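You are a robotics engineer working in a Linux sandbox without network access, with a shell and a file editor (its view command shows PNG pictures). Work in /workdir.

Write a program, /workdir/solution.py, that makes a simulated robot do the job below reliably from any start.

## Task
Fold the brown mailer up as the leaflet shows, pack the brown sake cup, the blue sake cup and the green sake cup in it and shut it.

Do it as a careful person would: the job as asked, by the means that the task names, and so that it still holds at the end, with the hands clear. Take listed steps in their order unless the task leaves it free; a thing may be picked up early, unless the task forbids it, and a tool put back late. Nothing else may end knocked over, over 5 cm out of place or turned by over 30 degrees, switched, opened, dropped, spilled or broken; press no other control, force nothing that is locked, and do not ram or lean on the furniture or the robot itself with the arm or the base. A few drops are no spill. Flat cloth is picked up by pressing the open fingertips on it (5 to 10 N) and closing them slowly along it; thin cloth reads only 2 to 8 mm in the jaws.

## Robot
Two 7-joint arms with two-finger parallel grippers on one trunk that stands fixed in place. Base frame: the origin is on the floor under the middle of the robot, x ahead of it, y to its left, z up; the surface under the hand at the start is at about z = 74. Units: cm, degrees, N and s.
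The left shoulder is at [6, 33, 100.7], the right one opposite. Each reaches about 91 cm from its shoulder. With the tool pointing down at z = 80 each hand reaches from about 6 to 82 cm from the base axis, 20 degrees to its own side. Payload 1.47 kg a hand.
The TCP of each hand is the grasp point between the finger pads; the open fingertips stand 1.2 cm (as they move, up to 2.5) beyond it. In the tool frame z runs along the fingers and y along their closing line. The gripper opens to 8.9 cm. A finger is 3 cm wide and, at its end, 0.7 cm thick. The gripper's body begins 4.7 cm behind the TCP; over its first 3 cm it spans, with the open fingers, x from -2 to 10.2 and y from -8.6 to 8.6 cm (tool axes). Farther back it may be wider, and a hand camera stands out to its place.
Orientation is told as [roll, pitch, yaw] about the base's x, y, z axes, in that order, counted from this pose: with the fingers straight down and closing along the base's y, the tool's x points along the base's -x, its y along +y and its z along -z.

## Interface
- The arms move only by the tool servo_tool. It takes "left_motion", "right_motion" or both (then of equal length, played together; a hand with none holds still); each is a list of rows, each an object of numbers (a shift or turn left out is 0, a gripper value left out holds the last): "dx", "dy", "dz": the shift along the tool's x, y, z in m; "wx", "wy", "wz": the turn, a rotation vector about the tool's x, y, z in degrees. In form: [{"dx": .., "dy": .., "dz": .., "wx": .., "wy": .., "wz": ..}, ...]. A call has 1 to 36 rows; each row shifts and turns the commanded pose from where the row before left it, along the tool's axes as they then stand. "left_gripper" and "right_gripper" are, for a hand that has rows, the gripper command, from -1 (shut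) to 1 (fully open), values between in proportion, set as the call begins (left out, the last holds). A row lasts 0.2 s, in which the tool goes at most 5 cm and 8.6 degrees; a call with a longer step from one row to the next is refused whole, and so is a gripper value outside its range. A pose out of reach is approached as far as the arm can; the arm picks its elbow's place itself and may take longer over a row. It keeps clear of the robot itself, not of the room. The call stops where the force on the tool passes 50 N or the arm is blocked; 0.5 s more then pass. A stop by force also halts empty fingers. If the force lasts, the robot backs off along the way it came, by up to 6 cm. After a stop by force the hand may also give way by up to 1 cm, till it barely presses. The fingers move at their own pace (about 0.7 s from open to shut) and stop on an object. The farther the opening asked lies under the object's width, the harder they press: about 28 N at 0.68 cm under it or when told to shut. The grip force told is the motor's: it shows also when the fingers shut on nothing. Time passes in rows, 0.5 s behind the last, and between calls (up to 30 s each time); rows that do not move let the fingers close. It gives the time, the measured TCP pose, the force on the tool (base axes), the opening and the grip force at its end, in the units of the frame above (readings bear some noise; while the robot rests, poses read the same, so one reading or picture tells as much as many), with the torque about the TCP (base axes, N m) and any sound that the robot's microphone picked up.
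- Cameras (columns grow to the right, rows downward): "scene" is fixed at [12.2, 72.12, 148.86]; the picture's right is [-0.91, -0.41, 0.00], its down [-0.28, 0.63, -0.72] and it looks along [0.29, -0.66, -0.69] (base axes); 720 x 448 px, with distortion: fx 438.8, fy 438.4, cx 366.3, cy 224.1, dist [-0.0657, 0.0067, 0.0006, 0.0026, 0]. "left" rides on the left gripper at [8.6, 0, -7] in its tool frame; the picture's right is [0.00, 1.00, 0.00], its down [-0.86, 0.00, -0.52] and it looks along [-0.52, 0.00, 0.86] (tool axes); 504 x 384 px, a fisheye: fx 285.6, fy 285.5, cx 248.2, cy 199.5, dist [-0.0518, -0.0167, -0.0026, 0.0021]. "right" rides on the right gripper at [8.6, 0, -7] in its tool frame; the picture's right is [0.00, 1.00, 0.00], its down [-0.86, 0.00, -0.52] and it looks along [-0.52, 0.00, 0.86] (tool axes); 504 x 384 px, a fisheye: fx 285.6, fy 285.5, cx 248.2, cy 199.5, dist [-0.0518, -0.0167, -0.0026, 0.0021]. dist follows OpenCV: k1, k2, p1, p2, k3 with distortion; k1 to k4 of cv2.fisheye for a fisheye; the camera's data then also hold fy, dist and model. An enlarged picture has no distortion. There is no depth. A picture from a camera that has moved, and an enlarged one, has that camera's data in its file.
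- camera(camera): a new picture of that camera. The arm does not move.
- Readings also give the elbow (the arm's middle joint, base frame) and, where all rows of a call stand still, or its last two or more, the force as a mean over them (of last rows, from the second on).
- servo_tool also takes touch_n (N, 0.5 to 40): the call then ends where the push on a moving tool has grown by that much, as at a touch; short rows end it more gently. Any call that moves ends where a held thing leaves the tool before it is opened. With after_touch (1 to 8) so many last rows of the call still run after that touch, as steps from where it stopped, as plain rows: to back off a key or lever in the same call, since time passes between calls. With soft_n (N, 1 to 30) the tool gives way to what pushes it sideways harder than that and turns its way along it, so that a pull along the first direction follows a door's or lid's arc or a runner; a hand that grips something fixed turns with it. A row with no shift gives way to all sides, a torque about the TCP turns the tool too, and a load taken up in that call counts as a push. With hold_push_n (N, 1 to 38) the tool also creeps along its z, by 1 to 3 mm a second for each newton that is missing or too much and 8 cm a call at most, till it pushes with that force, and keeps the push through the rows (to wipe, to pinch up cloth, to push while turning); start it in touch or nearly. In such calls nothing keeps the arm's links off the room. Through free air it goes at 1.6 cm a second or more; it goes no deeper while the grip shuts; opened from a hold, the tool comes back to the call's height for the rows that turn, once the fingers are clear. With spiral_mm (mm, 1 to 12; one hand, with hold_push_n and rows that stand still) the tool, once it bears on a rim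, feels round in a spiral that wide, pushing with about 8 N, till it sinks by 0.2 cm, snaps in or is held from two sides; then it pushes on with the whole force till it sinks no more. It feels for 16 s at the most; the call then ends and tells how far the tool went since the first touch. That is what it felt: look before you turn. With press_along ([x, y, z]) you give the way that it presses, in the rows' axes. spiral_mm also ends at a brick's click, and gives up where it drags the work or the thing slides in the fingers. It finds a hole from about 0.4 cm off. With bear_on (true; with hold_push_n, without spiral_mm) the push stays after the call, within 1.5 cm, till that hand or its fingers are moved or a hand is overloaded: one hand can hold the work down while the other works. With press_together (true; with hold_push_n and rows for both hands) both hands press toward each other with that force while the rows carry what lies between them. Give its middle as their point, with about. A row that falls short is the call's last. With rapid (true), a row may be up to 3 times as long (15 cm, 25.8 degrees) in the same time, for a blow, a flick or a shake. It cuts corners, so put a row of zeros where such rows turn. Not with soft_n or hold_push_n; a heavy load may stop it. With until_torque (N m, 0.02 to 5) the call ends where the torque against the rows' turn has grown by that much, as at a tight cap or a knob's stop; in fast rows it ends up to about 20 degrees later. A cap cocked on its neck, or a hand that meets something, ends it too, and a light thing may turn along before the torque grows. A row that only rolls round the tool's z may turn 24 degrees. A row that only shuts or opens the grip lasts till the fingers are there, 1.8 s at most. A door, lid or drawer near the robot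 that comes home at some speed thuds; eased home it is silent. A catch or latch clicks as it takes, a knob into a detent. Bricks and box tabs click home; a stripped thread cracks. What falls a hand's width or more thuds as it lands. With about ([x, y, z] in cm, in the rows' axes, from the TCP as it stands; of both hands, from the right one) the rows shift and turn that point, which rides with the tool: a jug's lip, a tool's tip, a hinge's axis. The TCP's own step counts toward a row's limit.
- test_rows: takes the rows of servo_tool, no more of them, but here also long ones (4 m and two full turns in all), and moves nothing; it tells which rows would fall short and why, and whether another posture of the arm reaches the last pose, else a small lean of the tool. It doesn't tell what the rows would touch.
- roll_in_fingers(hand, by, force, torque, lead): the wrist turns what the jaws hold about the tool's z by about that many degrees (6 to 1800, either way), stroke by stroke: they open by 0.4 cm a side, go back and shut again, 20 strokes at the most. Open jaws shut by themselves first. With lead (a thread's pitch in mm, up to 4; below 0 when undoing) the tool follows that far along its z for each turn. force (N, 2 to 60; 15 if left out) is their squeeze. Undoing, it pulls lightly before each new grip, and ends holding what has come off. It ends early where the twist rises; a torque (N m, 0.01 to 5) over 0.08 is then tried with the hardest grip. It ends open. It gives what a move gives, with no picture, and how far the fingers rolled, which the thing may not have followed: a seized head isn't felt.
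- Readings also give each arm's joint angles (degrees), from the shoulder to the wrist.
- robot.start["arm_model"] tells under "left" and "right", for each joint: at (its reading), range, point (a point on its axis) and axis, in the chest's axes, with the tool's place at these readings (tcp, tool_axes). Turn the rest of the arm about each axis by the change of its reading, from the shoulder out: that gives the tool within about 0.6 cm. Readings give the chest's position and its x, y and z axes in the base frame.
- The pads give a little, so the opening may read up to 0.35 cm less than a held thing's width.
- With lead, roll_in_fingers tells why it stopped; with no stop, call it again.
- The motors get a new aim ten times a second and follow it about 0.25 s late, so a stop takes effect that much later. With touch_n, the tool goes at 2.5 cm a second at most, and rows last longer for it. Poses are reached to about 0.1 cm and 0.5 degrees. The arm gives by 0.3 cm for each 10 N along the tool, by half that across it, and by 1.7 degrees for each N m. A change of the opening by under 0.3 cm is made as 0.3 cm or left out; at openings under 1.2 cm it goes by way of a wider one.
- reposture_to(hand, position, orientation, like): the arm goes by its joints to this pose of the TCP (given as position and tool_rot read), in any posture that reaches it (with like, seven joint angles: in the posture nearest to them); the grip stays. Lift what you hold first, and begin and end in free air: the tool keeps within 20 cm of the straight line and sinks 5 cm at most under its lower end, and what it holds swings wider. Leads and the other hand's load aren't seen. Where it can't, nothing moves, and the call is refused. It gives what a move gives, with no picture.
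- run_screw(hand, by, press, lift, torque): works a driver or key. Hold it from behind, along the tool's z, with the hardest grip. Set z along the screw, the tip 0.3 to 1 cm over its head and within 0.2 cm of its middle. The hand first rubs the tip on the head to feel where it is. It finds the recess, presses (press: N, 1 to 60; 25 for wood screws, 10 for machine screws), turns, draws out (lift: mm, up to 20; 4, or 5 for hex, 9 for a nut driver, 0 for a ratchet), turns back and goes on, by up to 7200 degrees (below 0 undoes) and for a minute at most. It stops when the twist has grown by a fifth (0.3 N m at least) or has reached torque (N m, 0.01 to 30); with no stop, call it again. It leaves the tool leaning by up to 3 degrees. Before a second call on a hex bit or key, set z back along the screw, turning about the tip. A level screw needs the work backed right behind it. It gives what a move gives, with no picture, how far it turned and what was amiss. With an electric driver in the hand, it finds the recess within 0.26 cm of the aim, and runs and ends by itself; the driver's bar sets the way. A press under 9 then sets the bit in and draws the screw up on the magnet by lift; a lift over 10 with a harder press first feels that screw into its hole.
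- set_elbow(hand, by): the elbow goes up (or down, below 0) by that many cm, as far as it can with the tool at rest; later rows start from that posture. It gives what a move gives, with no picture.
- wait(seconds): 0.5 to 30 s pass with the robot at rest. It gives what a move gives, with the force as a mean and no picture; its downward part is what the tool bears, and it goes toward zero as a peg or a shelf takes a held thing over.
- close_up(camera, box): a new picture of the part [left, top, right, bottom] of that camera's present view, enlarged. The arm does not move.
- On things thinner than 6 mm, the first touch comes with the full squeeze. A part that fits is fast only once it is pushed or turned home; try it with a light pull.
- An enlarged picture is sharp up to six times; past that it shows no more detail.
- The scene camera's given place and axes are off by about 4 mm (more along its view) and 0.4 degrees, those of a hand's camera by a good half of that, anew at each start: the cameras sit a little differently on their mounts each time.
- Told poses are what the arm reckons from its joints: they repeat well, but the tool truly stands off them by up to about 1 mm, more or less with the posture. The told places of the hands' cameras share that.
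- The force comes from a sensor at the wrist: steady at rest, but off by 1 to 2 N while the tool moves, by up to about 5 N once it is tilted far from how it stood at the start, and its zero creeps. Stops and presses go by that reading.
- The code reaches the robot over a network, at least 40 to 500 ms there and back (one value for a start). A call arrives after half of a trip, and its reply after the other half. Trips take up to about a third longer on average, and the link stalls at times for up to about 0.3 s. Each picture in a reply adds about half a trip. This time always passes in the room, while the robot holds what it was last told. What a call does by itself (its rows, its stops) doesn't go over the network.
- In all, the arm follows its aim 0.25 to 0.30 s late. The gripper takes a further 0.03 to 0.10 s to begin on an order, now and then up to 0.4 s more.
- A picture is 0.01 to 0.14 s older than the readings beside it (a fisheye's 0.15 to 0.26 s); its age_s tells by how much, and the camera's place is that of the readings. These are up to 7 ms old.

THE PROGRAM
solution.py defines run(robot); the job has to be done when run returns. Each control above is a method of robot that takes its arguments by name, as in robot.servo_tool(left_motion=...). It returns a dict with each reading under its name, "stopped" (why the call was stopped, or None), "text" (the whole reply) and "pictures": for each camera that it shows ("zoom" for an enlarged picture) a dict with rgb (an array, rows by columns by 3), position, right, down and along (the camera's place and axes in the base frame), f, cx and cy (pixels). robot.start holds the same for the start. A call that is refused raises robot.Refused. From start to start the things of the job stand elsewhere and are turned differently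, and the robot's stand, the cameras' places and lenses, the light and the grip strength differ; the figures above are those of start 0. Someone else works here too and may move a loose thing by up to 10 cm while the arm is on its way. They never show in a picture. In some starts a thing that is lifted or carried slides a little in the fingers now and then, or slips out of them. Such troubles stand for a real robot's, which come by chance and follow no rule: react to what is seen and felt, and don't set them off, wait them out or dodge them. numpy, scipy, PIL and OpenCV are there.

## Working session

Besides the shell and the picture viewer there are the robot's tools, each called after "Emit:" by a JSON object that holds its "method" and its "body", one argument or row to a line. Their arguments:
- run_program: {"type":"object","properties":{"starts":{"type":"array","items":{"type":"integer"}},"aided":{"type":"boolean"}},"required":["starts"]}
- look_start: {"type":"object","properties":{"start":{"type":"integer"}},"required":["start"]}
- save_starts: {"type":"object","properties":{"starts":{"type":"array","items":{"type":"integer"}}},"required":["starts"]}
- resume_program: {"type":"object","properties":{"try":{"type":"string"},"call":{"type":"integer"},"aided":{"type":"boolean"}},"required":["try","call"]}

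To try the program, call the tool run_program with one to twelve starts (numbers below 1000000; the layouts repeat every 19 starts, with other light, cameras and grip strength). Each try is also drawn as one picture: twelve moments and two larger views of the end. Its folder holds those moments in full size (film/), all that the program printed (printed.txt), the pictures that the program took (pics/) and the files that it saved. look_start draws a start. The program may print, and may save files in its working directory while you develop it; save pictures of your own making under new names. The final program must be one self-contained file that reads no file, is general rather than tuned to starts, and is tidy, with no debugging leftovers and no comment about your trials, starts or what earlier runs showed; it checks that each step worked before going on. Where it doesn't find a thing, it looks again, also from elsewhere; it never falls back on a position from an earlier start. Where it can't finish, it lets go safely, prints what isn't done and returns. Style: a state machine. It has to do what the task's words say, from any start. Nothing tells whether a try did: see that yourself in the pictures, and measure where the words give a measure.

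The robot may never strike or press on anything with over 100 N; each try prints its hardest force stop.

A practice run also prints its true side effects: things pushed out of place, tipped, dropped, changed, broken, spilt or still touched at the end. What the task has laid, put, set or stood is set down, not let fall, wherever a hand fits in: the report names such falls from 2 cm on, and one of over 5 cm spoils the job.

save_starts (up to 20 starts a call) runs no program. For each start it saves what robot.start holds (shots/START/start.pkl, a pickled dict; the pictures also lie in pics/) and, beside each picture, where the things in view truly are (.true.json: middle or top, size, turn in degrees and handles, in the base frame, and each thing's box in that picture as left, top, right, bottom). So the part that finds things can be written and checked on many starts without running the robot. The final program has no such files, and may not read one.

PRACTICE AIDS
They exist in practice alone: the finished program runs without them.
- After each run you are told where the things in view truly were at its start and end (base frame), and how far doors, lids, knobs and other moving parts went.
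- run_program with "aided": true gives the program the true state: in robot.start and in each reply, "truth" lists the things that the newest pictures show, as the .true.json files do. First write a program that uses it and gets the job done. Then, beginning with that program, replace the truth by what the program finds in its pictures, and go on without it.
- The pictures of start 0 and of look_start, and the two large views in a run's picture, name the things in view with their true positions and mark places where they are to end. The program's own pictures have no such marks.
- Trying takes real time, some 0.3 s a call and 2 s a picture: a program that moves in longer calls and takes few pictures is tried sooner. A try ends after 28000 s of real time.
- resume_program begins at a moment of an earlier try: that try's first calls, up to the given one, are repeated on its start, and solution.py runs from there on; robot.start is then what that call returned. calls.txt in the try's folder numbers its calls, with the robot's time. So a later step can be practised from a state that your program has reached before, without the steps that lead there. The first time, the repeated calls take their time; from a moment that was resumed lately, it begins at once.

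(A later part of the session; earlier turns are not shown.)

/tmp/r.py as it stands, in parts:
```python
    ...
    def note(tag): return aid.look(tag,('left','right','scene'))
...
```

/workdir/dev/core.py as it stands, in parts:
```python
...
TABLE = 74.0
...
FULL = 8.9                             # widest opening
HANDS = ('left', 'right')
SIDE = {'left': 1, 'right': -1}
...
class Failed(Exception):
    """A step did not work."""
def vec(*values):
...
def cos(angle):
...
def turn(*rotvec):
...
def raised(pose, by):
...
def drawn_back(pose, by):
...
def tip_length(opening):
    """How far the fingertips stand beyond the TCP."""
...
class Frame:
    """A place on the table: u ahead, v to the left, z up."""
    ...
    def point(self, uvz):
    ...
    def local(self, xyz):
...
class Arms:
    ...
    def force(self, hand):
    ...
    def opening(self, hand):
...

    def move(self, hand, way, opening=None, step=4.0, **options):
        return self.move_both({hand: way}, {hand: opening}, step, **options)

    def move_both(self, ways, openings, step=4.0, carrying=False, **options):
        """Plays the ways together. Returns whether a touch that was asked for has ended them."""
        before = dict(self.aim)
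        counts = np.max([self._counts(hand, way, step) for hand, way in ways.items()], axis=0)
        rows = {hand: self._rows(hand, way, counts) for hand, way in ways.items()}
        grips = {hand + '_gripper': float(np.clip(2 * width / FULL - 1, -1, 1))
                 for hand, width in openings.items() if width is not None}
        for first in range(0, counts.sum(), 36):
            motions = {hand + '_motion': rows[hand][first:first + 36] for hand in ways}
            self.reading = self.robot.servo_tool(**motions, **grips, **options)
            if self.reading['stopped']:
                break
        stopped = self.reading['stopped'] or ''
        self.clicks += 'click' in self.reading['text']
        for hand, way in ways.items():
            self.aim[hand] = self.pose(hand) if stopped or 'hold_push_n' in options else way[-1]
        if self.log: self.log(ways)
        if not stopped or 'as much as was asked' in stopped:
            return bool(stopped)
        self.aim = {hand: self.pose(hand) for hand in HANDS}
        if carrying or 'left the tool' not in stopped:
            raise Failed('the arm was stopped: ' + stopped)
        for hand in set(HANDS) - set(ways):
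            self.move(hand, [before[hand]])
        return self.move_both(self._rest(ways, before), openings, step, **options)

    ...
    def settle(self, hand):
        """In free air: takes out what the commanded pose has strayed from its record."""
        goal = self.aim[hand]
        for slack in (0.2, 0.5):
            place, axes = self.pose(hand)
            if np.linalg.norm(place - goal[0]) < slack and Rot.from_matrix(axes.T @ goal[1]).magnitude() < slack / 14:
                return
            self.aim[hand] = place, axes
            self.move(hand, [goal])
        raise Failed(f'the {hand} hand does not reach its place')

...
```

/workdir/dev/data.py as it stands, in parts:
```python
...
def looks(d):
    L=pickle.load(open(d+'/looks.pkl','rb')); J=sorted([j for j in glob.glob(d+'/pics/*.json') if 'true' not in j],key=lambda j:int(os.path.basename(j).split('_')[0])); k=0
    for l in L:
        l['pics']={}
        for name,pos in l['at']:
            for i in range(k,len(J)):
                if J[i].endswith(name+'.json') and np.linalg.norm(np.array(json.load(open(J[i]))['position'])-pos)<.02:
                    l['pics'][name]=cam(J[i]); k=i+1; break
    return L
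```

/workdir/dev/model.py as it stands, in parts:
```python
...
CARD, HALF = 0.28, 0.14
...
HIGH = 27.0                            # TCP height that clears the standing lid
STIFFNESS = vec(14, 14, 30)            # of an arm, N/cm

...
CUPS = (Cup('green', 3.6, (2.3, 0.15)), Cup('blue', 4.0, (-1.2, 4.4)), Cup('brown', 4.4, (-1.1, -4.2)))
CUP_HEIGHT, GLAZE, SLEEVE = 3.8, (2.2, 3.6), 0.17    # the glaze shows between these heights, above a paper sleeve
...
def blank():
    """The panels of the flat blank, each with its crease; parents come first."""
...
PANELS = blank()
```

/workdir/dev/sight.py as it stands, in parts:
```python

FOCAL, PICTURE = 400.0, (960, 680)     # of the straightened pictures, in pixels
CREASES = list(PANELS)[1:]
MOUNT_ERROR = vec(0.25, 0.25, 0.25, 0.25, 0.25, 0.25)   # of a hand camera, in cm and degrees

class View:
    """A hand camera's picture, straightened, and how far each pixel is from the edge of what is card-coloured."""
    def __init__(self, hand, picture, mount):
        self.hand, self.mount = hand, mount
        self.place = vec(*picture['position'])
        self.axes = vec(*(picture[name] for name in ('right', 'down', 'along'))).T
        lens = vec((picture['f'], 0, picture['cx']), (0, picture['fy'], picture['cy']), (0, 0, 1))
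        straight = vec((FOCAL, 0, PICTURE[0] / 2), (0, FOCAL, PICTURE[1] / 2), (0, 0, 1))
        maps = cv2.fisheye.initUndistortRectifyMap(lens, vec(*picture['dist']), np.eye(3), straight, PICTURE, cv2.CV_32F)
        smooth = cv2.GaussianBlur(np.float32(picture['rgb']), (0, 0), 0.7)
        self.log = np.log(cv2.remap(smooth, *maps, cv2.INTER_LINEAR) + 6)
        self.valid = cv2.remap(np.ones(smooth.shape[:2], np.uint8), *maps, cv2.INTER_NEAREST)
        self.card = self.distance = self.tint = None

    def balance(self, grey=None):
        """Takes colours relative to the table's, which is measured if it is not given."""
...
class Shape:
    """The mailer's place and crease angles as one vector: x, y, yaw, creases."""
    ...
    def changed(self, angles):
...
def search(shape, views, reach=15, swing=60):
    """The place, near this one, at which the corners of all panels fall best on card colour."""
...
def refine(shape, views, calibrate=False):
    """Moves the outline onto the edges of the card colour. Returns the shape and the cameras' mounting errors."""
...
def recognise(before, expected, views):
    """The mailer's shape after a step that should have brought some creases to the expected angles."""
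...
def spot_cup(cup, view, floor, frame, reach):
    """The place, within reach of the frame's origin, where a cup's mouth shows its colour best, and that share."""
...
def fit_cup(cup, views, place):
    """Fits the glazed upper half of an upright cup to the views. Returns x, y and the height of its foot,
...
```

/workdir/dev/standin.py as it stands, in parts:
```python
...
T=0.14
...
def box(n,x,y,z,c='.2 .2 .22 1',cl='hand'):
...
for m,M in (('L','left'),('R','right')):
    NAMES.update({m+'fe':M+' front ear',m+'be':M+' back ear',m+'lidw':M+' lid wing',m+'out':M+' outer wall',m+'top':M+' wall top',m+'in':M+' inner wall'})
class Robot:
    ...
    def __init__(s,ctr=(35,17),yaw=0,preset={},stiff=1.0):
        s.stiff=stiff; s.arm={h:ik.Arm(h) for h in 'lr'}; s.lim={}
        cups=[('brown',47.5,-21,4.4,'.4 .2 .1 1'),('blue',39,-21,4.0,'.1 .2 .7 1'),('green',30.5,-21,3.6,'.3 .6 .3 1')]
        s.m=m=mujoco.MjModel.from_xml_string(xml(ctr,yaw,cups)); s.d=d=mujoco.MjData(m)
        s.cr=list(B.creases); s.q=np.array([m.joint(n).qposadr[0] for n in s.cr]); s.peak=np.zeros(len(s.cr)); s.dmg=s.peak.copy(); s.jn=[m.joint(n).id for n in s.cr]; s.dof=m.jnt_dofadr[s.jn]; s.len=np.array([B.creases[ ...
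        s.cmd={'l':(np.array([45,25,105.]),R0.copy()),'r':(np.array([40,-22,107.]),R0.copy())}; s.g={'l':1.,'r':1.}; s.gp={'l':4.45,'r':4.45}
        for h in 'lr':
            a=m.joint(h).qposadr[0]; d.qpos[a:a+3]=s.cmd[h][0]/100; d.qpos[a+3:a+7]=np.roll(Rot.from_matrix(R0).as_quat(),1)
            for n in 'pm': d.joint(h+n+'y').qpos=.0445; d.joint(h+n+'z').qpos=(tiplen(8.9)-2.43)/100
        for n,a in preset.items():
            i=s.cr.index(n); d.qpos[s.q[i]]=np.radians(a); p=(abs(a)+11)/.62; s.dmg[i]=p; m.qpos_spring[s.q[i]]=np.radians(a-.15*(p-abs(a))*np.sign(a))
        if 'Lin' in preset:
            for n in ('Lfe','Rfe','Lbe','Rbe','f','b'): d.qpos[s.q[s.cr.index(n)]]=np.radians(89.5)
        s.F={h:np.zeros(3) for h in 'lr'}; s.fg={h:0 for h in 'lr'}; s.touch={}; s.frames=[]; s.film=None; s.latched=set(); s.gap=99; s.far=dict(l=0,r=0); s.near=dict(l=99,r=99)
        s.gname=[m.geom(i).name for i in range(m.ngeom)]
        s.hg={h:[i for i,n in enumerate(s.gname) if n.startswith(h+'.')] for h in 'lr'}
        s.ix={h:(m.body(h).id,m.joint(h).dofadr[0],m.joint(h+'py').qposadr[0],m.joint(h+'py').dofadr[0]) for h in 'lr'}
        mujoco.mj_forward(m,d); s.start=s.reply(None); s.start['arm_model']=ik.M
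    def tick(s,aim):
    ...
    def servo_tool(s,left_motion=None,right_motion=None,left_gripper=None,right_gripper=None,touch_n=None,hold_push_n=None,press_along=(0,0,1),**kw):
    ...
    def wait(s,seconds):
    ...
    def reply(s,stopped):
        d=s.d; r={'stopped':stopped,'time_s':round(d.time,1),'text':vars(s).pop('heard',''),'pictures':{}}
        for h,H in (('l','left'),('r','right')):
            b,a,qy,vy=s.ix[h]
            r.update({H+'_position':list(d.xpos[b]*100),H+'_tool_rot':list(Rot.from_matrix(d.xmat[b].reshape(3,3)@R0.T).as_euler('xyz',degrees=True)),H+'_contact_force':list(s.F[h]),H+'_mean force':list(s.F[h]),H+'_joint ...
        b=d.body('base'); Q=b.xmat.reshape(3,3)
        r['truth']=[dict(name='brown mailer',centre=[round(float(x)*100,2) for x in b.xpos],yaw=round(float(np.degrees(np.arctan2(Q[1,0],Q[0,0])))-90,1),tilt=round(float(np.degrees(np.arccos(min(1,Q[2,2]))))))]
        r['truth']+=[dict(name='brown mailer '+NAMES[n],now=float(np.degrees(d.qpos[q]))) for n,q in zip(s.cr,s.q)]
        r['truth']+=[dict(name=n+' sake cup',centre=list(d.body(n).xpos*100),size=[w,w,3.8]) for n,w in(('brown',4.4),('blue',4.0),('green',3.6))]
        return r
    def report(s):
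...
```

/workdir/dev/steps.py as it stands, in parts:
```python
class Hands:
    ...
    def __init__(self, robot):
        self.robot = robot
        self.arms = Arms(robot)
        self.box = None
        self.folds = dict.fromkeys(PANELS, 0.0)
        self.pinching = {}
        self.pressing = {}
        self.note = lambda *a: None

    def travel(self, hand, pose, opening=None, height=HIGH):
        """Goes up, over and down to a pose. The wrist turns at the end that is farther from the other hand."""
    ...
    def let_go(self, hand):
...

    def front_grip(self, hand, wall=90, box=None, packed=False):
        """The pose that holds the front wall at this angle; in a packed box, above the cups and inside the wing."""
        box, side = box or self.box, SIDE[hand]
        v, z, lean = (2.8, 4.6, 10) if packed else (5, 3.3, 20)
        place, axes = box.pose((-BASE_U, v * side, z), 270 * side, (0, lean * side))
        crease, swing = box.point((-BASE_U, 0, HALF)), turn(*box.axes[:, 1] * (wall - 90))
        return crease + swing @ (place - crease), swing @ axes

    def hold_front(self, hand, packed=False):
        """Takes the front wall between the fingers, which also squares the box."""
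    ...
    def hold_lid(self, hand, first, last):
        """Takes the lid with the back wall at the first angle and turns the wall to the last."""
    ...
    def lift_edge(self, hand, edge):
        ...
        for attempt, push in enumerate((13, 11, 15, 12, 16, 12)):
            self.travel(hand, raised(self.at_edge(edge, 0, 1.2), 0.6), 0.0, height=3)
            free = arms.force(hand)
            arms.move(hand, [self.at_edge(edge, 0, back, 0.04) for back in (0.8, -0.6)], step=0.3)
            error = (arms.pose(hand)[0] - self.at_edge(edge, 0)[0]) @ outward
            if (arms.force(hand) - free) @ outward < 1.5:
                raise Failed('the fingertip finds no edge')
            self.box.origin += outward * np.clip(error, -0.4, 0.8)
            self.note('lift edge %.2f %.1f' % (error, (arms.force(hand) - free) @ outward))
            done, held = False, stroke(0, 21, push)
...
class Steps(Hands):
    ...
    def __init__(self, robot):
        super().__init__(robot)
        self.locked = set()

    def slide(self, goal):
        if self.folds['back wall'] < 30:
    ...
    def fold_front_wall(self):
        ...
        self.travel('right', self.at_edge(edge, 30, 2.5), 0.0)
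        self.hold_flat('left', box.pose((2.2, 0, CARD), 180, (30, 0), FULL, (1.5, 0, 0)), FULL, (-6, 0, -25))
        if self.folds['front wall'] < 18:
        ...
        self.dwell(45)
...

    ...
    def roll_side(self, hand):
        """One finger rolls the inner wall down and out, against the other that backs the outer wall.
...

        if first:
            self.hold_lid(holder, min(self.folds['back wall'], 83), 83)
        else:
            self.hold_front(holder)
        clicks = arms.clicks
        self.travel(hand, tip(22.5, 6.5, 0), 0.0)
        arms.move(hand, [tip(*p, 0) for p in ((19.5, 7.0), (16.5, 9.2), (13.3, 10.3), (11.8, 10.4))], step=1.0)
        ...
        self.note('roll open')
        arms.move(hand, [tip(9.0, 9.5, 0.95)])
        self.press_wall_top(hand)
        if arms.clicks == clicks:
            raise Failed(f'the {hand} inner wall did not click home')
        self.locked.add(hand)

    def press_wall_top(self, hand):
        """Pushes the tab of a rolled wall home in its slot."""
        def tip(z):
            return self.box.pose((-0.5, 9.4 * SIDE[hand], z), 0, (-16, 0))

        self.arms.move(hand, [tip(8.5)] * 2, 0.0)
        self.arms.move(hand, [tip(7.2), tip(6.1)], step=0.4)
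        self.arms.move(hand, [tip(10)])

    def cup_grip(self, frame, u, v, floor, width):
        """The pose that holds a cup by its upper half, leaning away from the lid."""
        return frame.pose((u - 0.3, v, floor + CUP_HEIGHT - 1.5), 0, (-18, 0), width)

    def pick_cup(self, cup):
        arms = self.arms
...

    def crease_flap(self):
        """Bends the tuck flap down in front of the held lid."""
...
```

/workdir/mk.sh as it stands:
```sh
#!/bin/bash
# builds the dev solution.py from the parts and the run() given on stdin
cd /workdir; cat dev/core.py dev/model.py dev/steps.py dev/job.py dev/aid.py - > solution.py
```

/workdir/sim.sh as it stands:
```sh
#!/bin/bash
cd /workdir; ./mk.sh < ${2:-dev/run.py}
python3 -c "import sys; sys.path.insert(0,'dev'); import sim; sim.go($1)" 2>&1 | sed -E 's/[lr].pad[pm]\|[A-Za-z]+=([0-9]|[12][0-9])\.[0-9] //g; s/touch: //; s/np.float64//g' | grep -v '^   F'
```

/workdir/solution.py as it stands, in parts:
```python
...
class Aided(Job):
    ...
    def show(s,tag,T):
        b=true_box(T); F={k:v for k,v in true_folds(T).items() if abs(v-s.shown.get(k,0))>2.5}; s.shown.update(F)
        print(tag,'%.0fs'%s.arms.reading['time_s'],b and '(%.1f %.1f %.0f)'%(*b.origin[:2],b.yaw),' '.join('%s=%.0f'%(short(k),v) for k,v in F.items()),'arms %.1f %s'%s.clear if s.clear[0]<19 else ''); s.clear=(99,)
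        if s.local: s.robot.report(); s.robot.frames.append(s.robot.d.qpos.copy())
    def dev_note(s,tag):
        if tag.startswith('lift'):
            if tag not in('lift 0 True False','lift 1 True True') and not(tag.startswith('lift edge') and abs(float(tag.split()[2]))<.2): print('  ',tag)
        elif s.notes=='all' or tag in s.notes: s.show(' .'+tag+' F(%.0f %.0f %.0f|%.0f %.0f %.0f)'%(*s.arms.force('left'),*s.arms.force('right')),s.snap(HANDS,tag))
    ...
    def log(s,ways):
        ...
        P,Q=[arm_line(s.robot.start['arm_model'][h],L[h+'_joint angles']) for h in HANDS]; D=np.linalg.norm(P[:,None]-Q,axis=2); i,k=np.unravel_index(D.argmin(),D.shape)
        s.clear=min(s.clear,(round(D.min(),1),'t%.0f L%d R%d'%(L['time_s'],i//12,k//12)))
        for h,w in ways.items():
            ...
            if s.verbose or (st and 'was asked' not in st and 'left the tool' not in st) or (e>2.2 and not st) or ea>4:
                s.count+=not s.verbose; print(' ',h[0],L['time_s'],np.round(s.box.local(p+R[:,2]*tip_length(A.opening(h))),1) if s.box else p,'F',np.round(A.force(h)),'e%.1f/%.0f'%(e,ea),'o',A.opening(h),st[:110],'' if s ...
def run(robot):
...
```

```bash
cd /workdir && cp -r dev /tmp/dev_backup_1 && python3 - <<'E'
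def sub(path,*pairs):
    s=open(path).read()
    for a,b in pairs:
        assert s.count(a)==1,(path,a,s.count(a)); s=s.replace(a,b)
    open(path,'w').write(s)
sub('dev/core.py',("""            self.reading = self.robot.servo_tool(**motions, **grips, **options)
            if self.reading['stopped']:
                break
        stopped = self.reading['stopped'] or ''
        self.clicks += 'click' in self.reading['text']
""","""            try:
                self.reading = self.robot.servo_tool(**motions, **grips, **options)
            except self.robot.Refused as refusal:
                self.aim = {hand: self.pose(hand) for hand in HANDS}
                raise Failed(f'a move was refused: {refusal}') from refusal
            self.clicks += 'click' in self.reading['text']
            if self.reading['stopped']:
                break
        stopped = self.reading['stopped'] or ''
"""),("""        if not stopped or 'as much as was asked' in stopped:
""","""        for hand in ways:
            if not self.is_near(hand, self.aim[hand], 3.2):
                self.aim[hand] = self.pose(hand)
                raise Failed(f'the {hand} hand does not reach its place')
        if not stopped or 'as much as was asked' in stopped:
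"""),("""            place, axes = self.pose(hand)
            if np.linalg.norm(place - goal[0]) < slack and Rot.from_matrix(axes.T @ goal[1]).magnitude() < slack / 14:
                return
            self.aim[hand] = place, axes
""","""            if self.is_near(hand, goal, slack):
                return
            self.aim[hand] = self.pose(hand)
"""),("""    def move(self, hand, way, opening=None""","""    def is_near(self, hand, pose, slack):
        place, axes = self.pose(hand)
        return max(np.linalg.norm(place - pose[0]), 14 * Rot.from_matrix(axes.T @ pose[1]).magnitude()) < slack

    def move(self, hand, way, opening=None"""))
sub('dev/steps.py',("""        self.folds = dict.fromkeys(PANELS, 0.0)
""","""        self.folds = dict.fromkeys(CREASES, 0.0)
"""),("box.pose((2.2, 0, CARD), 180","box.pose((2.6, 0, CARD), 180"),
("""    def front_grip(self""","""    def back_out(self):
        \"\"\"After a mishap: the working hand leaves along its fingers, so that it lifts nothing.\"\"\"
        arms = self.arms
        for hand in set(HANDS) - set(self.pinching) - set(self.pressing):
            if arms.aim[hand][0][2] < TABLE + HIGH - 4:
                if arms.opening(hand) > 0.1:
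                    arms.grip(hand, arms.opening(hand) + 1.5)
                arms.move(hand, [drawn_back(arms.aim[hand], 8.0)], step=2.0)

    def front_grip(self"""),
("""        super().__init__(robot)
        self.locked = set()
""","""        super().__init__(robot)
        self.eyes = Eyes(robot)
        self.locked = set()
"""))
s=open('dev/steps.py').read()
a=s.index("    def cup_grip(self"); b=s.index("    def crease_flap(self")
s=s[:a]+'''    def cup_grip(self, cup, frame, foot):
        """The pose that holds a cup with its foot at this point of the frame, leaning away from the lid."""
        return frame.pose(vec(*foot) + (-0.1, 0, CUP_HEIGHT - 2.1), 0, (-18, 0), cup.width)

    def find_cup(self, cup):
        """Looks down on the table to the right of the mailer. Returns the cup's place and the view that showed it."""
        for x, y, z in ((44, -22, 24), (37, -28, 30), (54, -26, 30), (42, -8, 32)):
            self.travel('right', Frame(x, y, 0).pose((0, 0, z), -30, (12, -6), FULL), FULL)
            view = self.eyes.view('right')
            place, share = spot_cup(cup, view, 0.5, Frame(x, y, 0), (22, 18))
            if share > 0.65:
                return fit_cup(cup, [view], place)[0], view
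        raise Failed(f'the {cup.name} cup is not to be seen')

    def reach_cup(self, cup):
        """Brings the open fingers over a cup, and sees that it is still there. Returns the pose that holds it."""
        def grip(place):
            return self.cup_grip(cup, Frame(*place[:2], -45), (0, 0, place[2]))

        for _ in range(3):
            place, overview = self.find_cup(cup)
            self.travel('right', raised(grip(place), 4.2), cup.width + 3.0, height=14)
            closer, share = fit_cup(cup, [overview, self.eyes.view('right')], place)
            self.note('cup seen %s %s %.2f' % (np.round(place, 1), np.round(closer, 1), share))
            if share > 0.7 and np.linalg.norm(closer[:2] - place[:2]) < 1.0:
                return grip(closer)
        raise Failed(f'the {cup.name} cup is not where it was seen')

    def holds(self, cup):
        return abs(self.arms.opening('right') + 0.1 - cup.width) < 0.4

    def set_down(self, pose):
        """Lowers the held cup until it stands, which should be at about this pose, and lets go of it."""
        arms = self.arms
        if not arms.move('right', [raised(pose, -0.8)], step=0.25, touch_n=3.0, carrying=True):
            raise Failed('the cup finds no floor')
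        self.note('cup down %.2f' % (arms.aim['right'][0][2] - pose[0][2]))
        arms.grip('right', arms.opening('right') + 0.8)
        arms.move('right', [raised(arms.aim['right'], 2.6)], step=1.5)

    def pack(self, cup):
        arms, (u, v) = self.arms, cup.place

        def pose(u, v, floor):
            return self.cup_grip(cup, self.box, (u, v, floor))

        home = self.reach_cup(cup)
        arms.move('right', [raised(home, 4.2)])
        if arms.move('right', [home], step=1.5, touch_n=4.0):
            raise Failed(f'the fingers met something on their way to the {cup.name} cup')
        arms.grip('right', 0.0)
        if not self.holds(cup):
            raise Failed(f'the {cup.name} cup is not between the fingers')
        over = raised(home, pose(0, 0, 8.5)[0][2] - home[0][2])
        try:
            arms.move('right', [raised(home, 1.5)], step=1.0, carrying=True)
            arms.move('right', [over, pose(-1.2, -16, 8.5), pose(-1.2, v, 8.5)], step=2.0, carrying=True)
            self.note('over the box')
            arms.move('right', [pose(min(u, 0), v, 4.6), pose(u, v, CARD + 2.0)], step=2.0, carrying=True)
            self.set_down(pose(u, v, CARD))
        except Failed:
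            if self.holds(cup):
                here = arms.aim['right']
                arms.move('right', [raised(here, over[0][2] - here[0][2]), over, raised(home, 2.0)], carrying=True)
                self.set_down(home)
            raise
        arms.move('right', [pose(min(u, 0) - 1, v, 7.6), pose(-4, -6, 12.6)], step=2.0)

'''+s[b:]
s=s.replace('''        if first:
            self.hold_lid(holder, min(self.folds['back wall'], 83), 83)
        else:
            self.hold_front(holder)
        clicks = arms.clicks
''','''        if first:
            self.hold_lid(holder, min(self.folds['back wall'], 83), 83)
        else:
            self.hold_front(holder)
''').replace('''        arms.move(hand, [tip(9.0, 9.5, 0.95)])
        self.press_wall_top(hand)
        if arms.clicks == clicks:
            raise Failed(f'the {hand} inner wall did not click home')
        self.locked.add(hand)

    def press_wall_top(self, hand):
        """Pushes the tab of a rolled wall home in its slot."""
        def tip(z):
            return self.box.pose((-0.5, 9.4 * SIDE[hand], z), 0, (-16, 0))

        self.arms.move(hand, [tip(8.5)] * 2, 0.0)
        self.arms.move(hand, [tip(7.2), tip(6.1)], step=0.4)
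        self.arms.move(hand, [tip(10)])
''','''        arms.move(hand, [tip(9.0, 9.5, 0.95)])

    def lock_side(self, hand):
        """Rolls a side wall and presses its tab home in the slot. A wall that stands rolled is only pressed again."""
        def tip(z):
            return self.box.pose((-0.5, 9.4 * SIDE[hand], z), 0, (-16, 0))

        arms, clicks = self.arms, self.arms.clicks
        rolled = self.folds[hand + ' outer wall'] > 83 and self.folds[hand + ' inner wall'] > 70
        if rolled:
            self.travel(hand, tip(10), 0.0)
        else:
            self.roll_side(hand)
        arms.move(hand, [tip(8.5)] * 2, 0.0)
        arms.move(hand, [tip(7.2), tip(5.8 if rolled else 6.1)], step=0.4)
        arms.move(hand, [tip(10)])
        if arms.clicks == clicks and not rolled:
            raise Failed(f'the {hand} inner wall did not click home')
        self.locked.add(hand)
''')
open('dev/steps.py','w').write(s)
s=open('dev/sight.py').read()
s=s.replace("CREASES = list(PANELS)[1:]\n","")
s+='''

class Eyes:
    """Takes pictures with the hand cameras, and keeps what it has learned about them."""

    def __init__(self, robot):
        self.robot = robot
        self.mounts = dict.fromkeys(HANDS, np.zeros(6))
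        self.greys = {}
        self.calibrated = False

    def view(self, hand, picture=None):
        if picture is None:
            self.robot.wait(seconds=0.5)
            picture = self.robot.camera(camera=hand)['pictures'][hand]
        view = View(hand, picture, self.mounts[hand])
        self.greys[hand] = view.balance(self.greys.get(hand) if self.calibrated else None)
        return view

    def find_blank(self, views):
        """Finds the flat blank. Seen from several sides, it also tells how the cameras sit on their mounts."""
        flat = dict.fromkeys(CREASES, 0.0)
        found = refine(search(Shape([*MIDDLE, 0, *flat.values()]), views, 22, 92), views)[0].changed(flat)
        greys = dict(self.greys)
        earlier = [self.view(hand, self.robot.start['pictures'][hand]) for hand in HANDS]
        self.greys = greys
        for chosen in (views + earlier, views):
            shape, mounts = refine(found, chosen, calibrate=True)
            if shape.fit > 0.8:
                self.mounts, self.calibrated = mounts, True
                break
        return shape
'''
open('dev/sight.py','w').write(s)
open('dev/model.py','a').write("CREASES = list(PANELS)[1:]\n")
sub('dev/model.py',("STIFFNESS = vec","MIDDLE = (42, 14)                      # of the table's part that both hands work on\nSTIFFNESS = vec"))
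E
cat > dev/job.py <<'E'


State = namedtuple('State', 'name place act usual done')

FLAT_PLACE, RIGHT_PLACE, LEFT_PLACE, PACK_PLACE = (35.5, 15.5), (42, 20), (46, 6), (42, 7)
VIEWPOINTS = ((-2, 16, 30, 14), (5, 13, 36, 8), (-6, 19, 33, 16))   # ahead, aside, up and lean of the hands
LOW_VIEWPOINT = (0, 22, 17, 36)
TRIES = 3


class Job(Steps):
    """The state machine: look; if the state's goal is met go on, else act and look again."""

    def __init__(self, robot):
        super().__init__(robot)
        self.packed = set()
        self.states = list(self.plan())

    def plan(self):
        """The states, in the leaflet's order. Each tells the angles that its creases usually spring back to."""
        def fold(name, place, act, usual, slack):
            return State(name, place, act, usual, lambda: all(self.folds[c] > a - slack for c, a in usual.items()))

        def lock(hand, place):
            usual = {f'{hand} {part}': 90 for part in ('outer wall', 'wall top', 'inner wall', 'front ear', 'back ear')}
            return State(f'lock the {hand} inner wall', place, partial(self.lock_side, hand), usual,
                         lambda: hand in self.locked and self.folds[hand + ' outer wall'] > 83)

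        def pack(cup):
            return State(f'pack the {cup.name} cup', PACK_PLACE, partial(self.pack, cup), {}, lambda: cup in self.packed)

        yield fold('fold up the front wall', FLAT_PLACE, self.fold_front_wall, {'front wall': 84}, 8)
        yield fold('lift the tuck flap', FLAT_PLACE, self.lift_flap, {'flap': 30}, 13)
        yield fold('fold up the back wall', FLAT_PLACE, self.fold_back_wall, {'back wall': 80}, 13)
        for hand in HANDS:
            ears = {f'{hand} front ear': 82, f'{hand} back ear': 82}
            yield fold(f'fold in the {hand} ears', RIGHT_PLACE, partial(self.fold_ears, hand), ears, 25)
        for hand, place in (('right', RIGHT_PLACE), ('left', LEFT_PLACE)):
            wall = {f'{hand} outer wall': 50}
            yield fold(f'raise the {hand} outer wall', place, partial(self.raise_side, hand), wall, 17)
            yield lock(hand, place)
        yield from map(pack, CUPS)
        yield fold('fold the tuck flap', PACK_PLACE, self.crease_flap, {'flap': 80}, 12)
        for hand in ('right', 'left'):
            yield fold(f'fold the {hand} wing', PACK_PLACE, partial(self.fold_wing, hand), {f'{hand} wing': 95}, 15)
        yield fold('shut the lid', PACK_PLACE, self.shut_lid, {'lid': 91}, 6)

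    def run(self):
        try:
            self.survey({})
            while self.states:
                self.work_at(self.states[0])
                self.states.pop(0)
        except Failed as trouble:
            print(f'Stopped: {trouble}.')
            print('Not done:', '; '.join(state.name for state in self.states))

    def work_at(self, state):
        tries = slides = 0
        while not state.done():
            if tries == TRIES:
                raise Failed(f'could not {state.name}')
            usual = {}
            try:
                if self.is_at(state.place, 1.5 + 0.5 * slides):
                    tries, slides, usual = tries + 1, 0, state.usual
                    state.act()
                else:
                    slides += 1
                    tries += slides > TRIES
                    self.slide(Frame(*state.place, 0))
            except Failed as trouble:
                print(f'Trouble with "{state.name}": {trouble}.')
                self.insist(self.back_out)
            self.survey(usual)

    def is_at(self, place, slack):
        return np.linalg.norm(self.box.origin[:2] - place) < min(slack, 2.5) and abs(self.box.yaw) < 5

    def insist(self, action):
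        """Repeats a move toward free air that was stopped."""
        for _ in range(TRIES - 1):
            try:
                return action()
            except Failed as trouble:
                print(f'Trouble in getting clear: {trouble}.')
        return action()

    def clear_hands(self, viewpoint):
        """Lets go, and takes each hand to where its camera sees the whole mailer from that hand's side."""
        ahead, aside, up, lean = viewpoint
        middle = self.box.point((8 * cos(self.folds['back wall']), 0, 0))[:2] if self.box else MIDDLE
        for hand in sorted(HANDS, key=lambda hand: hand in self.pinching or hand in self.pressing):
            side = SIDE[hand]
            self.let_go(hand)
            self.travel(hand, Frame(*middle, 0).pose((ahead, aside * side, up), 270 * side, (0, lean * side), FULL))
        self.arms.move_both({hand: [self.arms.aim[hand]] * 3 for hand in HANDS}, dict.fromkeys(HANDS, FULL))

    def look_from(self, viewpoint):
        self.insist(partial(self.clear_hands, viewpoint))
        return [self.eyes.view(hand) for hand in HANDS]

    def survey(self, usual):
        """Measures where the mailer is, how far its creases are folded and which cups stand in it."""
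        for viewpoint in VIEWPOINTS:
            views = self.look_from(viewpoint)
            if self.eyes.calibrated:
                shape = recognise(Shape([*self.box.origin[:2], self.box.yaw, *self.folds.values()]), usual, views)
            else:
                shape = self.eyes.find_blank(views)
            if self.eyes.calibrated and shape.fit > 0.65:
                break
        else:
            raise Failed('the mailer is not to be seen')
        self.box, self.folds = shape.frame, shape.folds
        if shape.folds['lid'] > 60:
            self.folds = recognise(shape, usual, self.look_from(LOW_VIEWPOINT)).folds
        elif len(self.locked) == 2:
            self.packed = {cup for cup in CUPS if max(spot_cup(cup, view, CARD, self.box, (4.5, 8))[1] for view in views) > 0.7}
        self.note('survey %.2f' % shape.fit)
E
cat > dev/aid.py <<'E'


import pickle
np.set_printoptions(suppress=True)
def short(n): return ''.join({'left':'L','right':'R','front':'f','back':'b','ear':'e','wall':'','outer':'out','inner':'in','wing':'w'}.get(w,w) for w in n.split())
def true_folds(T): return {n[13:].replace('lid wing','wing').replace('tuck ',''):t['now'] for n,t in T.items() if 'now' in t}
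def true_box(T):
    m=T.get('brown mailer'); return m and Frame(m['centre'][0],m['centre'][1],(m['yaw']+270)%360-180)
def true_cups(L): return {c:vec(*t['centre']) for t in L if 'cup' in t['name'] for c in CUPS if abs(sorted(t['size'])[1]-c.width)<.15}
def arm_line(m,q):
    R=np.eye(3); t=np.zeros(3); P=[]; A=[]
    for p,a,d in zip(np.array(m['point']),np.array(m['axis']),np.array(q)-m['at']):
        Q=turn(*a/np.linalg.norm(a)*d); P.append(R@p+t); A.append(R@a); t=t+R@(p-Q@p); R=R@Q
    tcp=R@m['tcp']+t; K=[P[0]-[0,0,26],P[0],P[2],P[3],P[4]+A[4]*((P[3]-P[4])@A[4]),P[4],P[6],P[6]+(tcp-P[6])*.4]
    return np.vstack([np.linspace(a,b,12) for a,b in zip(K,K[1:])])
class Spy:
    """records the truth beside each picture"""
    def __init__(s,r): s.r=r; s.truth=[]; s.saved=[]
    def __getattr__(s,n): return getattr(s.r,n)
    def camera(s,camera):
        r=s.r.camera(camera=camera); s.truth+=r.get('truth',[]); s.saved.append((camera,r['pictures'][camera]['position'],r.get('truth',[]))); return r
class Watched(Job):
    """the real job, with a log"""
    clear=(99,); verbose=False; notes=(); count=0; detail=True
    def __init__(s,robot):
        s.local='touch' in vars(robot); super().__init__(robot if s.local else Spy(robot)); s.arms.log=s.log; s.note=s.dev_note; s.shown={}; s.looks=[]; s.file=open('log.txt','w') if not s.local else None; s.cups=true_cups(robot.start.get('truth',[])); s.worst=[1,0]
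    def say(s,*a,always=False):
        if s.file: print(*a,file=s.file,flush=True)
        if s.detail or always: print(*a)
    def dev_note(s,tag):
        if tag.startswith('survey'):
            L,s.robot.truth=s.robot.truth,[]; T={t['name']:t for t in L}; b=true_box(T); F=true_folds(T)
            s.looks.append(dict(kind='survey',state=s.states[0].name,at=[x[:2] for x in s.robot.saved],truth=L,box=(*s.box.origin[:2],s.box.yaw),folds=dict(s.folds),mounts=s.eyes.mounts,greys=s.eyes.greys)); s.robot.saved=[]; pickle.dump(s.looks,open('looks.pkl','wb'))
            N={k:v for k,v in s.folds.items() if abs(v-s.shown.get(k,0))>6}; s.shown.update(N); e=np.linalg.norm(b.origin-s.box.origin) if b else 0
            s.worst=[min(s.worst[0],float(tag[7:])),max(s.worst[1],e)]
            s.say('%.0fs'%s.arms.reading['time_s'],'(%.1f %.1f %.0f)'%(*s.box.origin[:2],s.box.yaw),'q'+tag[9:],'e%.1f'%e if e>.2 else '',' '.join('%s=%.0f'%(short(k),v)+('(%.0f)'%F[k] if k in F else '') for k,v in N.items()),''.join(c.name[:2] for c in s.packed) if 'pack' in s.states[0].name else '','arms %.1f %s'%s.clear if s.clear[0]<15 else ''); s.clear=(99,)
        elif tag.startswith('lift'):
            if tag not in('lift 0 True False','lift 1 True True') and not(tag.startswith('lift edge') and abs(float(tag.split()[2]))<.25): s.say('  ',tag)
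        elif tag.startswith('cup'): s.say('  ',tag,*([np.round(p,1) for c,p in true_cups(s.robot.truth).items() if c.name in s.states[0].name] if 'seen' in tag and not s.local else []))
        elif tag in s.notes:
            for h in HANDS: s.robot.camera(camera=h)
            if s.local: s.robot.report(); s.robot.frames.append(s.robot.d.qpos.copy())
    def log(s,ways):
        A=s.arms; L=A.reading
        P,Q=[arm_line(s.robot.start['arm_model'][h],L[h+'_joint angles']) for h in HANDS]; D=np.linalg.norm(P[:,None]-Q,axis=2); i,k=np.unravel_index(D.argmin(),D.shape)
        s.clear=min(s.clear,(round(D.min(),1),'t%.0f L%d R%d'%(L['time_s'],i//12,k//12)))
        snd=[l for l in L['text'].split('\n') if 'heard' in l]
        if snd: s.say('  ',L['time_s'],snd[0][-40:],always='click' not in snd[0])
        for h,w in ways.items():
            p,R=A.pose(h); e=np.linalg.norm(p-w[-1][0]); ea=np.degrees(Rot.from_matrix(R.T@w[-1][1]).magnitude()); st=L['stopped'] or ''
            line=(' ',h[0],L['time_s'],np.round(s.box.local(p+R[:,2]*tip_length(A.opening(h))),1) if s.box else p,'F',np.round(A.force(h)),'e%.1f/%.0f'%(e,ea),'o',A.opening(h),st[:110])
            if s.verbose or s.count<8 and ((st and 'was asked' not in st and ('left the tool' not in st or 'pack' in s.states[0].name)) or (e>2.5 and not st) or ea>4):
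                s.count+=not s.verbose; s.say(*line,always=True)
            elif s.file: print(*line,file=s.file,flush=True)
class Local(Watched):
    """stand-in: truth instead of pictures"""
    def survey(s,usual):
        s.clear_hands(VIEWPOINTS[0]); L=s.robot.camera('left')['truth']; T={t['name']:t for t in L}; s.box=true_box(T); F=true_folds(T); s.folds.update({k:v+(8 if v>60 and k!='lid' else 0) for k,v in F.items()})
        if s.folds['lid']>60: s.clear_hands(LOW_VIEWPOINT)
        s.packed={c for c,p in true_cups(L).items() if np.all(np.abs(s.box.local(p))<(5,9,4))}
        N={k:v for k,v in F.items() if abs(v-s.shown.get(k,0))>2.5}; s.shown.update(N)
        print('S %.0fs'%s.arms.reading['time_s'],'(%.1f %.1f %.0f)'%(*s.box.origin[:2],s.box.yaw),' '.join('%s=%.0f'%(short(k),v) for k,v in N.items()),'arms %.1f %s'%s.clear if s.clear[0]<16 else ''); s.clear=(99,); s.robot.report(); s.robot.frames.append(s.robot.d.qpos.copy())
    def reach_cup(s,cup):
        p=true_cups(s.robot.camera('left')['truth'])[cup]; pose=s.cup_grip(cup,Frame(*p[:2],-45),(0,0,p[2]-TABLE-1.9))
        s.travel('right',Frame(44,-22,0).pose((0,0,24),-30,(12,-6),FULL),FULL); s.travel('right',raised(pose,4.2),cup.width+3,height=14); return pose
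E
cat > dev/run.py <<'E'
def run(robot):
    j=(Local if 'touch' in vars(robot) else Watched)(robot); j.run(); j.say('end %.0fs fit %.2f err %.2f'%(j.arms.reading['time_s'],*j.worst),always=True)
E
sed -i 's|dev/model.py dev/steps.py|dev/model.py dev/sight.py dev/steps.py|' mk.sh; grep -n "Refused" dev/standin.py | head -2; sed -n 122,155p dev/standin.py | cut -c1-220; sed -n 183,194p dev/standin.py | cut -c1-300
```

```text
75:    class Refused(Exception): pass
    def servo_tool(s,left_motion=None,right_motion=None,left_gripper=None,right_gripper=None,touch_n=None,hold_push_n=None,press_along=(0,0,1),**kw):
        M={h:r for h,r in (('l',left_motion),('r',right_motion)) if r}; stopped=None
        for h,g in (('l',left_gripper),('r',right_gripper)):
            if g is not None: s.g[h]=g
        F0={h:s.hand_force(h).copy() for h in M}
        for i in range(len(next(iter(M.values())))):
            st={h:(np.array([M[h][i].get(k,0) for k in('dx','dy','dz')])*100,np.array([M[h][i].get(k,0) for k in('wx','wy','wz')])) for h in M}
            assert all(np.linalg.norm(t)<=5.001 and (np.linalg.norm(w)<=8.601 or np.linalg.norm(w[:2])<1e-3) for t,w in st.values()),'row too long'
            n=50 if not touch_n else max(50,int(max(np.linalg.norm(t) for t,w in st.values())/2.5/.004))
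            dd={h:(s.cmd[h][1]@t/n,Rot.from_rotvec(w/n,degrees=True).as_matrix()) for h,(t,w) in st.items()}
            for k in range(n):
                for h,(t,Q) in dd.items(): s.cmd[h]=(s.cmd[h][0]+t,s.cmd[h][1]@Q)
                if hold_push_n:
                    for h in M:
                        w=s.cmd[h][1]@np.array(press_along,float); s.cmd[h]=(s.cmd[h][0]+w*.004*.2*(hold_push_n+s.F[h]@w),s.cmd[h][1])
                s.tick(s.cmd)
                if k%10==9:
                    s.contacts(); Fc={h:s.hand_force(h) for h in M}
                    s.fmax=max(getattr(s,'fmax',0),*(np.linalg.norm(Fc[h]) for h in M))
                    if touch_n and k>15 and any(np.linalg.norm(Fc[h]-F0[h])>touch_n for h in M): stopped='changed by as much as was asked'; break
                    if any(np.linalg.norm(Fc[h])>70 for h in M): stopped='force'; break
            g=s.hand_gap()
            if g<s.gap: s.gap=g; s.gapat='t%.0f %s'%(s.d.time,' '.join(h+str(np.round(s.cmd[h][0]-[0,0,74]).astype(int)) for h in 'lr'))
            for h in M:
                p,Q=s.cmd[h]; S=np.array([6,33 if h=='l' else -33,100.7]); w=p-24.7*Q[:,2]-S; a=w@Q[:,2]
                k=s.arm[h]; e=k.go(p,Q); mg=np.degrees(np.minimum(k.q-k.lo,k.hi-k.q))
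                if e>.3: s.lim[h+'IK']=max(s.lim.get(h+'IK',0),round(e,1))
                if mg.min()<8: n=h+'J%d'%(mg.argmin()+1); s.lim[n]=min(s.lim.get(n,99),round(mg.min()))
                s.far[h]=max(s.far[h],np.hypot(a,np.sqrt(w@w-a*a)-7.6))
                s.near[h]=min(s.near[h],*(np.hypot(*(p+Q@o-S)[:2])-r for o,r in(((0,0,0),2),((9.2,0,-8.9),2),((0,0,-24),5))))
            if s.film is not None: s.film.append(s.d.qpos.copy())
            if stopped: break
        for k in range(80): s.tick(s.cmd)
        return s.reply(stopped)
    def reply(s,stopped):
        d=s.d; r={'stopped':stopped,'time_s':round(d.time,1),'text':vars(s).pop('heard',''),'pictures':{}}
        for h,H in (('l','left'),('r','right')):
            b,a,qy,vy=s.ix[h]
            r.update({H+'_position':list(d.xpos[b]*100),H+'_tool_rot':list(Rot.from_matrix(d.xmat[b].reshape(3,3)@R0.T).as_euler('xyz',degrees=True)),H+'_contact_force':list(s.F[h]),H+'_mean force':list(s.F[h]),H+'_joint angles':list(np.degrees(s.arm[h].q)),H+'_opening':round(d.qpos[qy]*200,2),H+'_f
        b=d.body('base'); Q=b.xmat.reshape(3,3)
        r['truth']=[dict(name='brown mailer',centre=[round(float(x)*100,2) for x in b.xpos],yaw=round(float(np.degrees(np.arctan2(Q[1,0],Q[0,0])))-90,1),tilt=round(float(np.degrees(np.arccos(min(1,Q[2,2]))))))]
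        r['truth']+=[dict(name='brown mailer '+NAMES[n],now=float(np.degrees(d.qpos[q]))) for n,q in zip(s.cr,s.q)]
        r['truth']+=[dict(name=n+' sake cup',centre=list(d.body(n).xpos*100),size=[w,w,3.8]) for n,w in(('brown',4.4),('blue',4.0),('green',3.6))]
        return r
    def report(s):
        print('   touch:',' '.join('%s=%.1f'%kv for kv in s.touch.items() if kv[1]>.05),'| gap %.1f Fmax %.0f'%(s.gap,getattr(s,'fmax',0)),s.gapat if s.gap<2.5 else '',*['FAR %s %.0f'%kv for kv in s.far.items() if kv[1]>60],*['NEAR %s %.0f'%kv for kv in s.near.items() if kv[1]<21],s.lim or ''); s.li
```

```bash
cd /workdir
time ./sim.sh "ctr=(34,17),yaw=15,views=None" | cut -c1-260
```

```text
S 10s (34.0 17.0 15)  
    | gap 10.0 Fmax 0  
S 25s (36.0 15.9 0)  
   l.padp|table=30.4 | gap 10.0 Fmax 18  
S 77s (36.0 15.8 1) f=86 arms 13.6 t62 L6 R6
   | gap 2.3 Fmax 25 t63 l[38 16  1] r[32 13  6] 
S 122s (36.0 15.8 1) f=83 flap=26 arms 15.3 t111 L6 R6
   | gap 1.6 Fmax 25 t111 l[63 17  6] r[50 13  2] FAR l 60 {'lJ7': 7}
S 164s (35.1 15.9 3) b=83 
   l.ribm|tuck=4.0 | gap 5.4 Fmax 20  FAR l 62 
S 178s (42.0 19.9 0) f=87 b=73 
   r.padp|f=32.1 | gap 10.0 Fmax 7  
S 212s (42.0 19.8 0) Lfe=82 Lbe=75 flap=23 
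   r.padp|f=30.4 l.ribm|Lfe=1.9 l.ribp|Lbe=1.9 l.body|Llidw=3.2 | gap 10.0 Fmax 8  
S 246s (42.0 19.9 0) Rfe=83 Rbe=75 
   r.ribp|Rfe=1.9 r.ribm|Rbe=1.9 r.body|Rlidw=3.7 | gap 10.0 Fmax 5  
S 276s (42.0 20.0 0) Rout=47 
   r.ribm|Rin=1.4 | gap 10.0 Fmax 3  
   304.2 heard: click
S 321s (41.6 20.3 0) Rfe=89 Rbe=89 b=87 Rin=89 Rtop=91 Rout=89 
   r.ribp|Rin=2.3 r.linkp|Rin=0.3 r.padp|Rin=33.7 | gap 9.3 Fmax 25  
S 336s (46.0 6.0 0)  
   | gap 10.0 Fmax 1  
S 366s (46.0 5.9 0) Lfe=86 f=89 Lbe=81 Lout=46 Rtop=88 
   l.ribp|Lin=1.9 | gap 10.0 Fmax 3  
   391.9 heard: click
S 409s (46.0 5.9 0) Lfe=89 Lbe=89 Lin=88 Ltop=92 Lout=89 arms 15.7 t382 L6 R6
   l.ribm|Lin=2.3 l.linkm|Lin=3.3 l.padm|Lin=31.1 | gap 3.8 Fmax 25  
S 423s (42.0 7.0 0) f=85 
   | gap 10.0 Fmax 1  
   cup down -0.01
S 452s (42.0 7.0 0)  
   | gap 9.2 Fmax 6  NEAR r 21 
   cup down -0.18
S 480s (41.7 7.2 -2)  
   r.linkp|Lin=6.0 | gap 5.8 Fmax 6  
   cup down -0.11
S 508s (41.5 7.0 -1)  
   r.linkm|Rin=5.4 | gap 10.0 Fmax 5  
S 534s (41.3 7.2 -1) flap=79 Ltop=90 
   r.ribp|tuck=1.9 | gap 5.5 Fmax 6  
S 571s (41.1 7.4 -1) Rw=92 
   r.ribm|Rlidw=2.4 | gap 10.0 Fmax 4  
S 608s (41.0 7.3 -1) flap=75 Lw=93 
   l.ribp|Llidw=2.8 r.body|tuck=1.6 | gap 8.4 Fmax 7  
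S 652s (40.9 6.9 -2) flap=97 lid=77 b=90 
   | gap 1.6 Fmax 17 t619 l[44 19  8] r[39  6 14] 
S 679s (40.9 6.7 -2) Rw=89 lid=81 
   | gap 2.7 Fmax 17  
S 707s (40.9 6.6 -2) flap=93 Lw=90 lid=84 
   | gap 2.7 Fmax 17  
Stopped: could not shut the lid.
Not done: shut the lid
end 707s fit 1.00 err 0.00
real	1m59.933s
user	1m58.614s
sys	0m0.227s
```

```bash
cd /workdir && sed -i 's/(-0.1, 0, CUP_HEIGHT - 2.1)/(-0.3, 0, CUP_HEIGHT - 1.5)/; s/4\.2), cup.width + 3.0/3.5), cup.width + 3.0/; s/raised(home, 4.2)/raised(home, 3.5)/; s/pose(min(u, 0), v, 4.6)/pose(min(u, 0), v, 4.2)/; s/pose(min(u, 0) - 1, v, 7.6), pose(-4, -6, 12.6)/pose(min(u, 0) - 1, v, 7.0), pose(-4, -6, 12.0)/; s/raised(arms.aim\[.right.\], 2.6)/raised(arms.aim['"'right'"'], 2.0)/' dev/steps.py && ./mk.sh < dev/run.py && grep -n "3.5)\|2.0)\], step=1.5" dev/steps.py && python3 -m pyflakes solution.py
```

```text
387:            self.travel('right', raised(grip(place), 3.5), cup.width + 3.0, height=14)
404:        arms.move('right', [raised(arms.aim['right'], 2.0)], step=1.5)
413:        arms.move('right', [raised(home, 3.5)])
python3.13: No module named pyflakes
```

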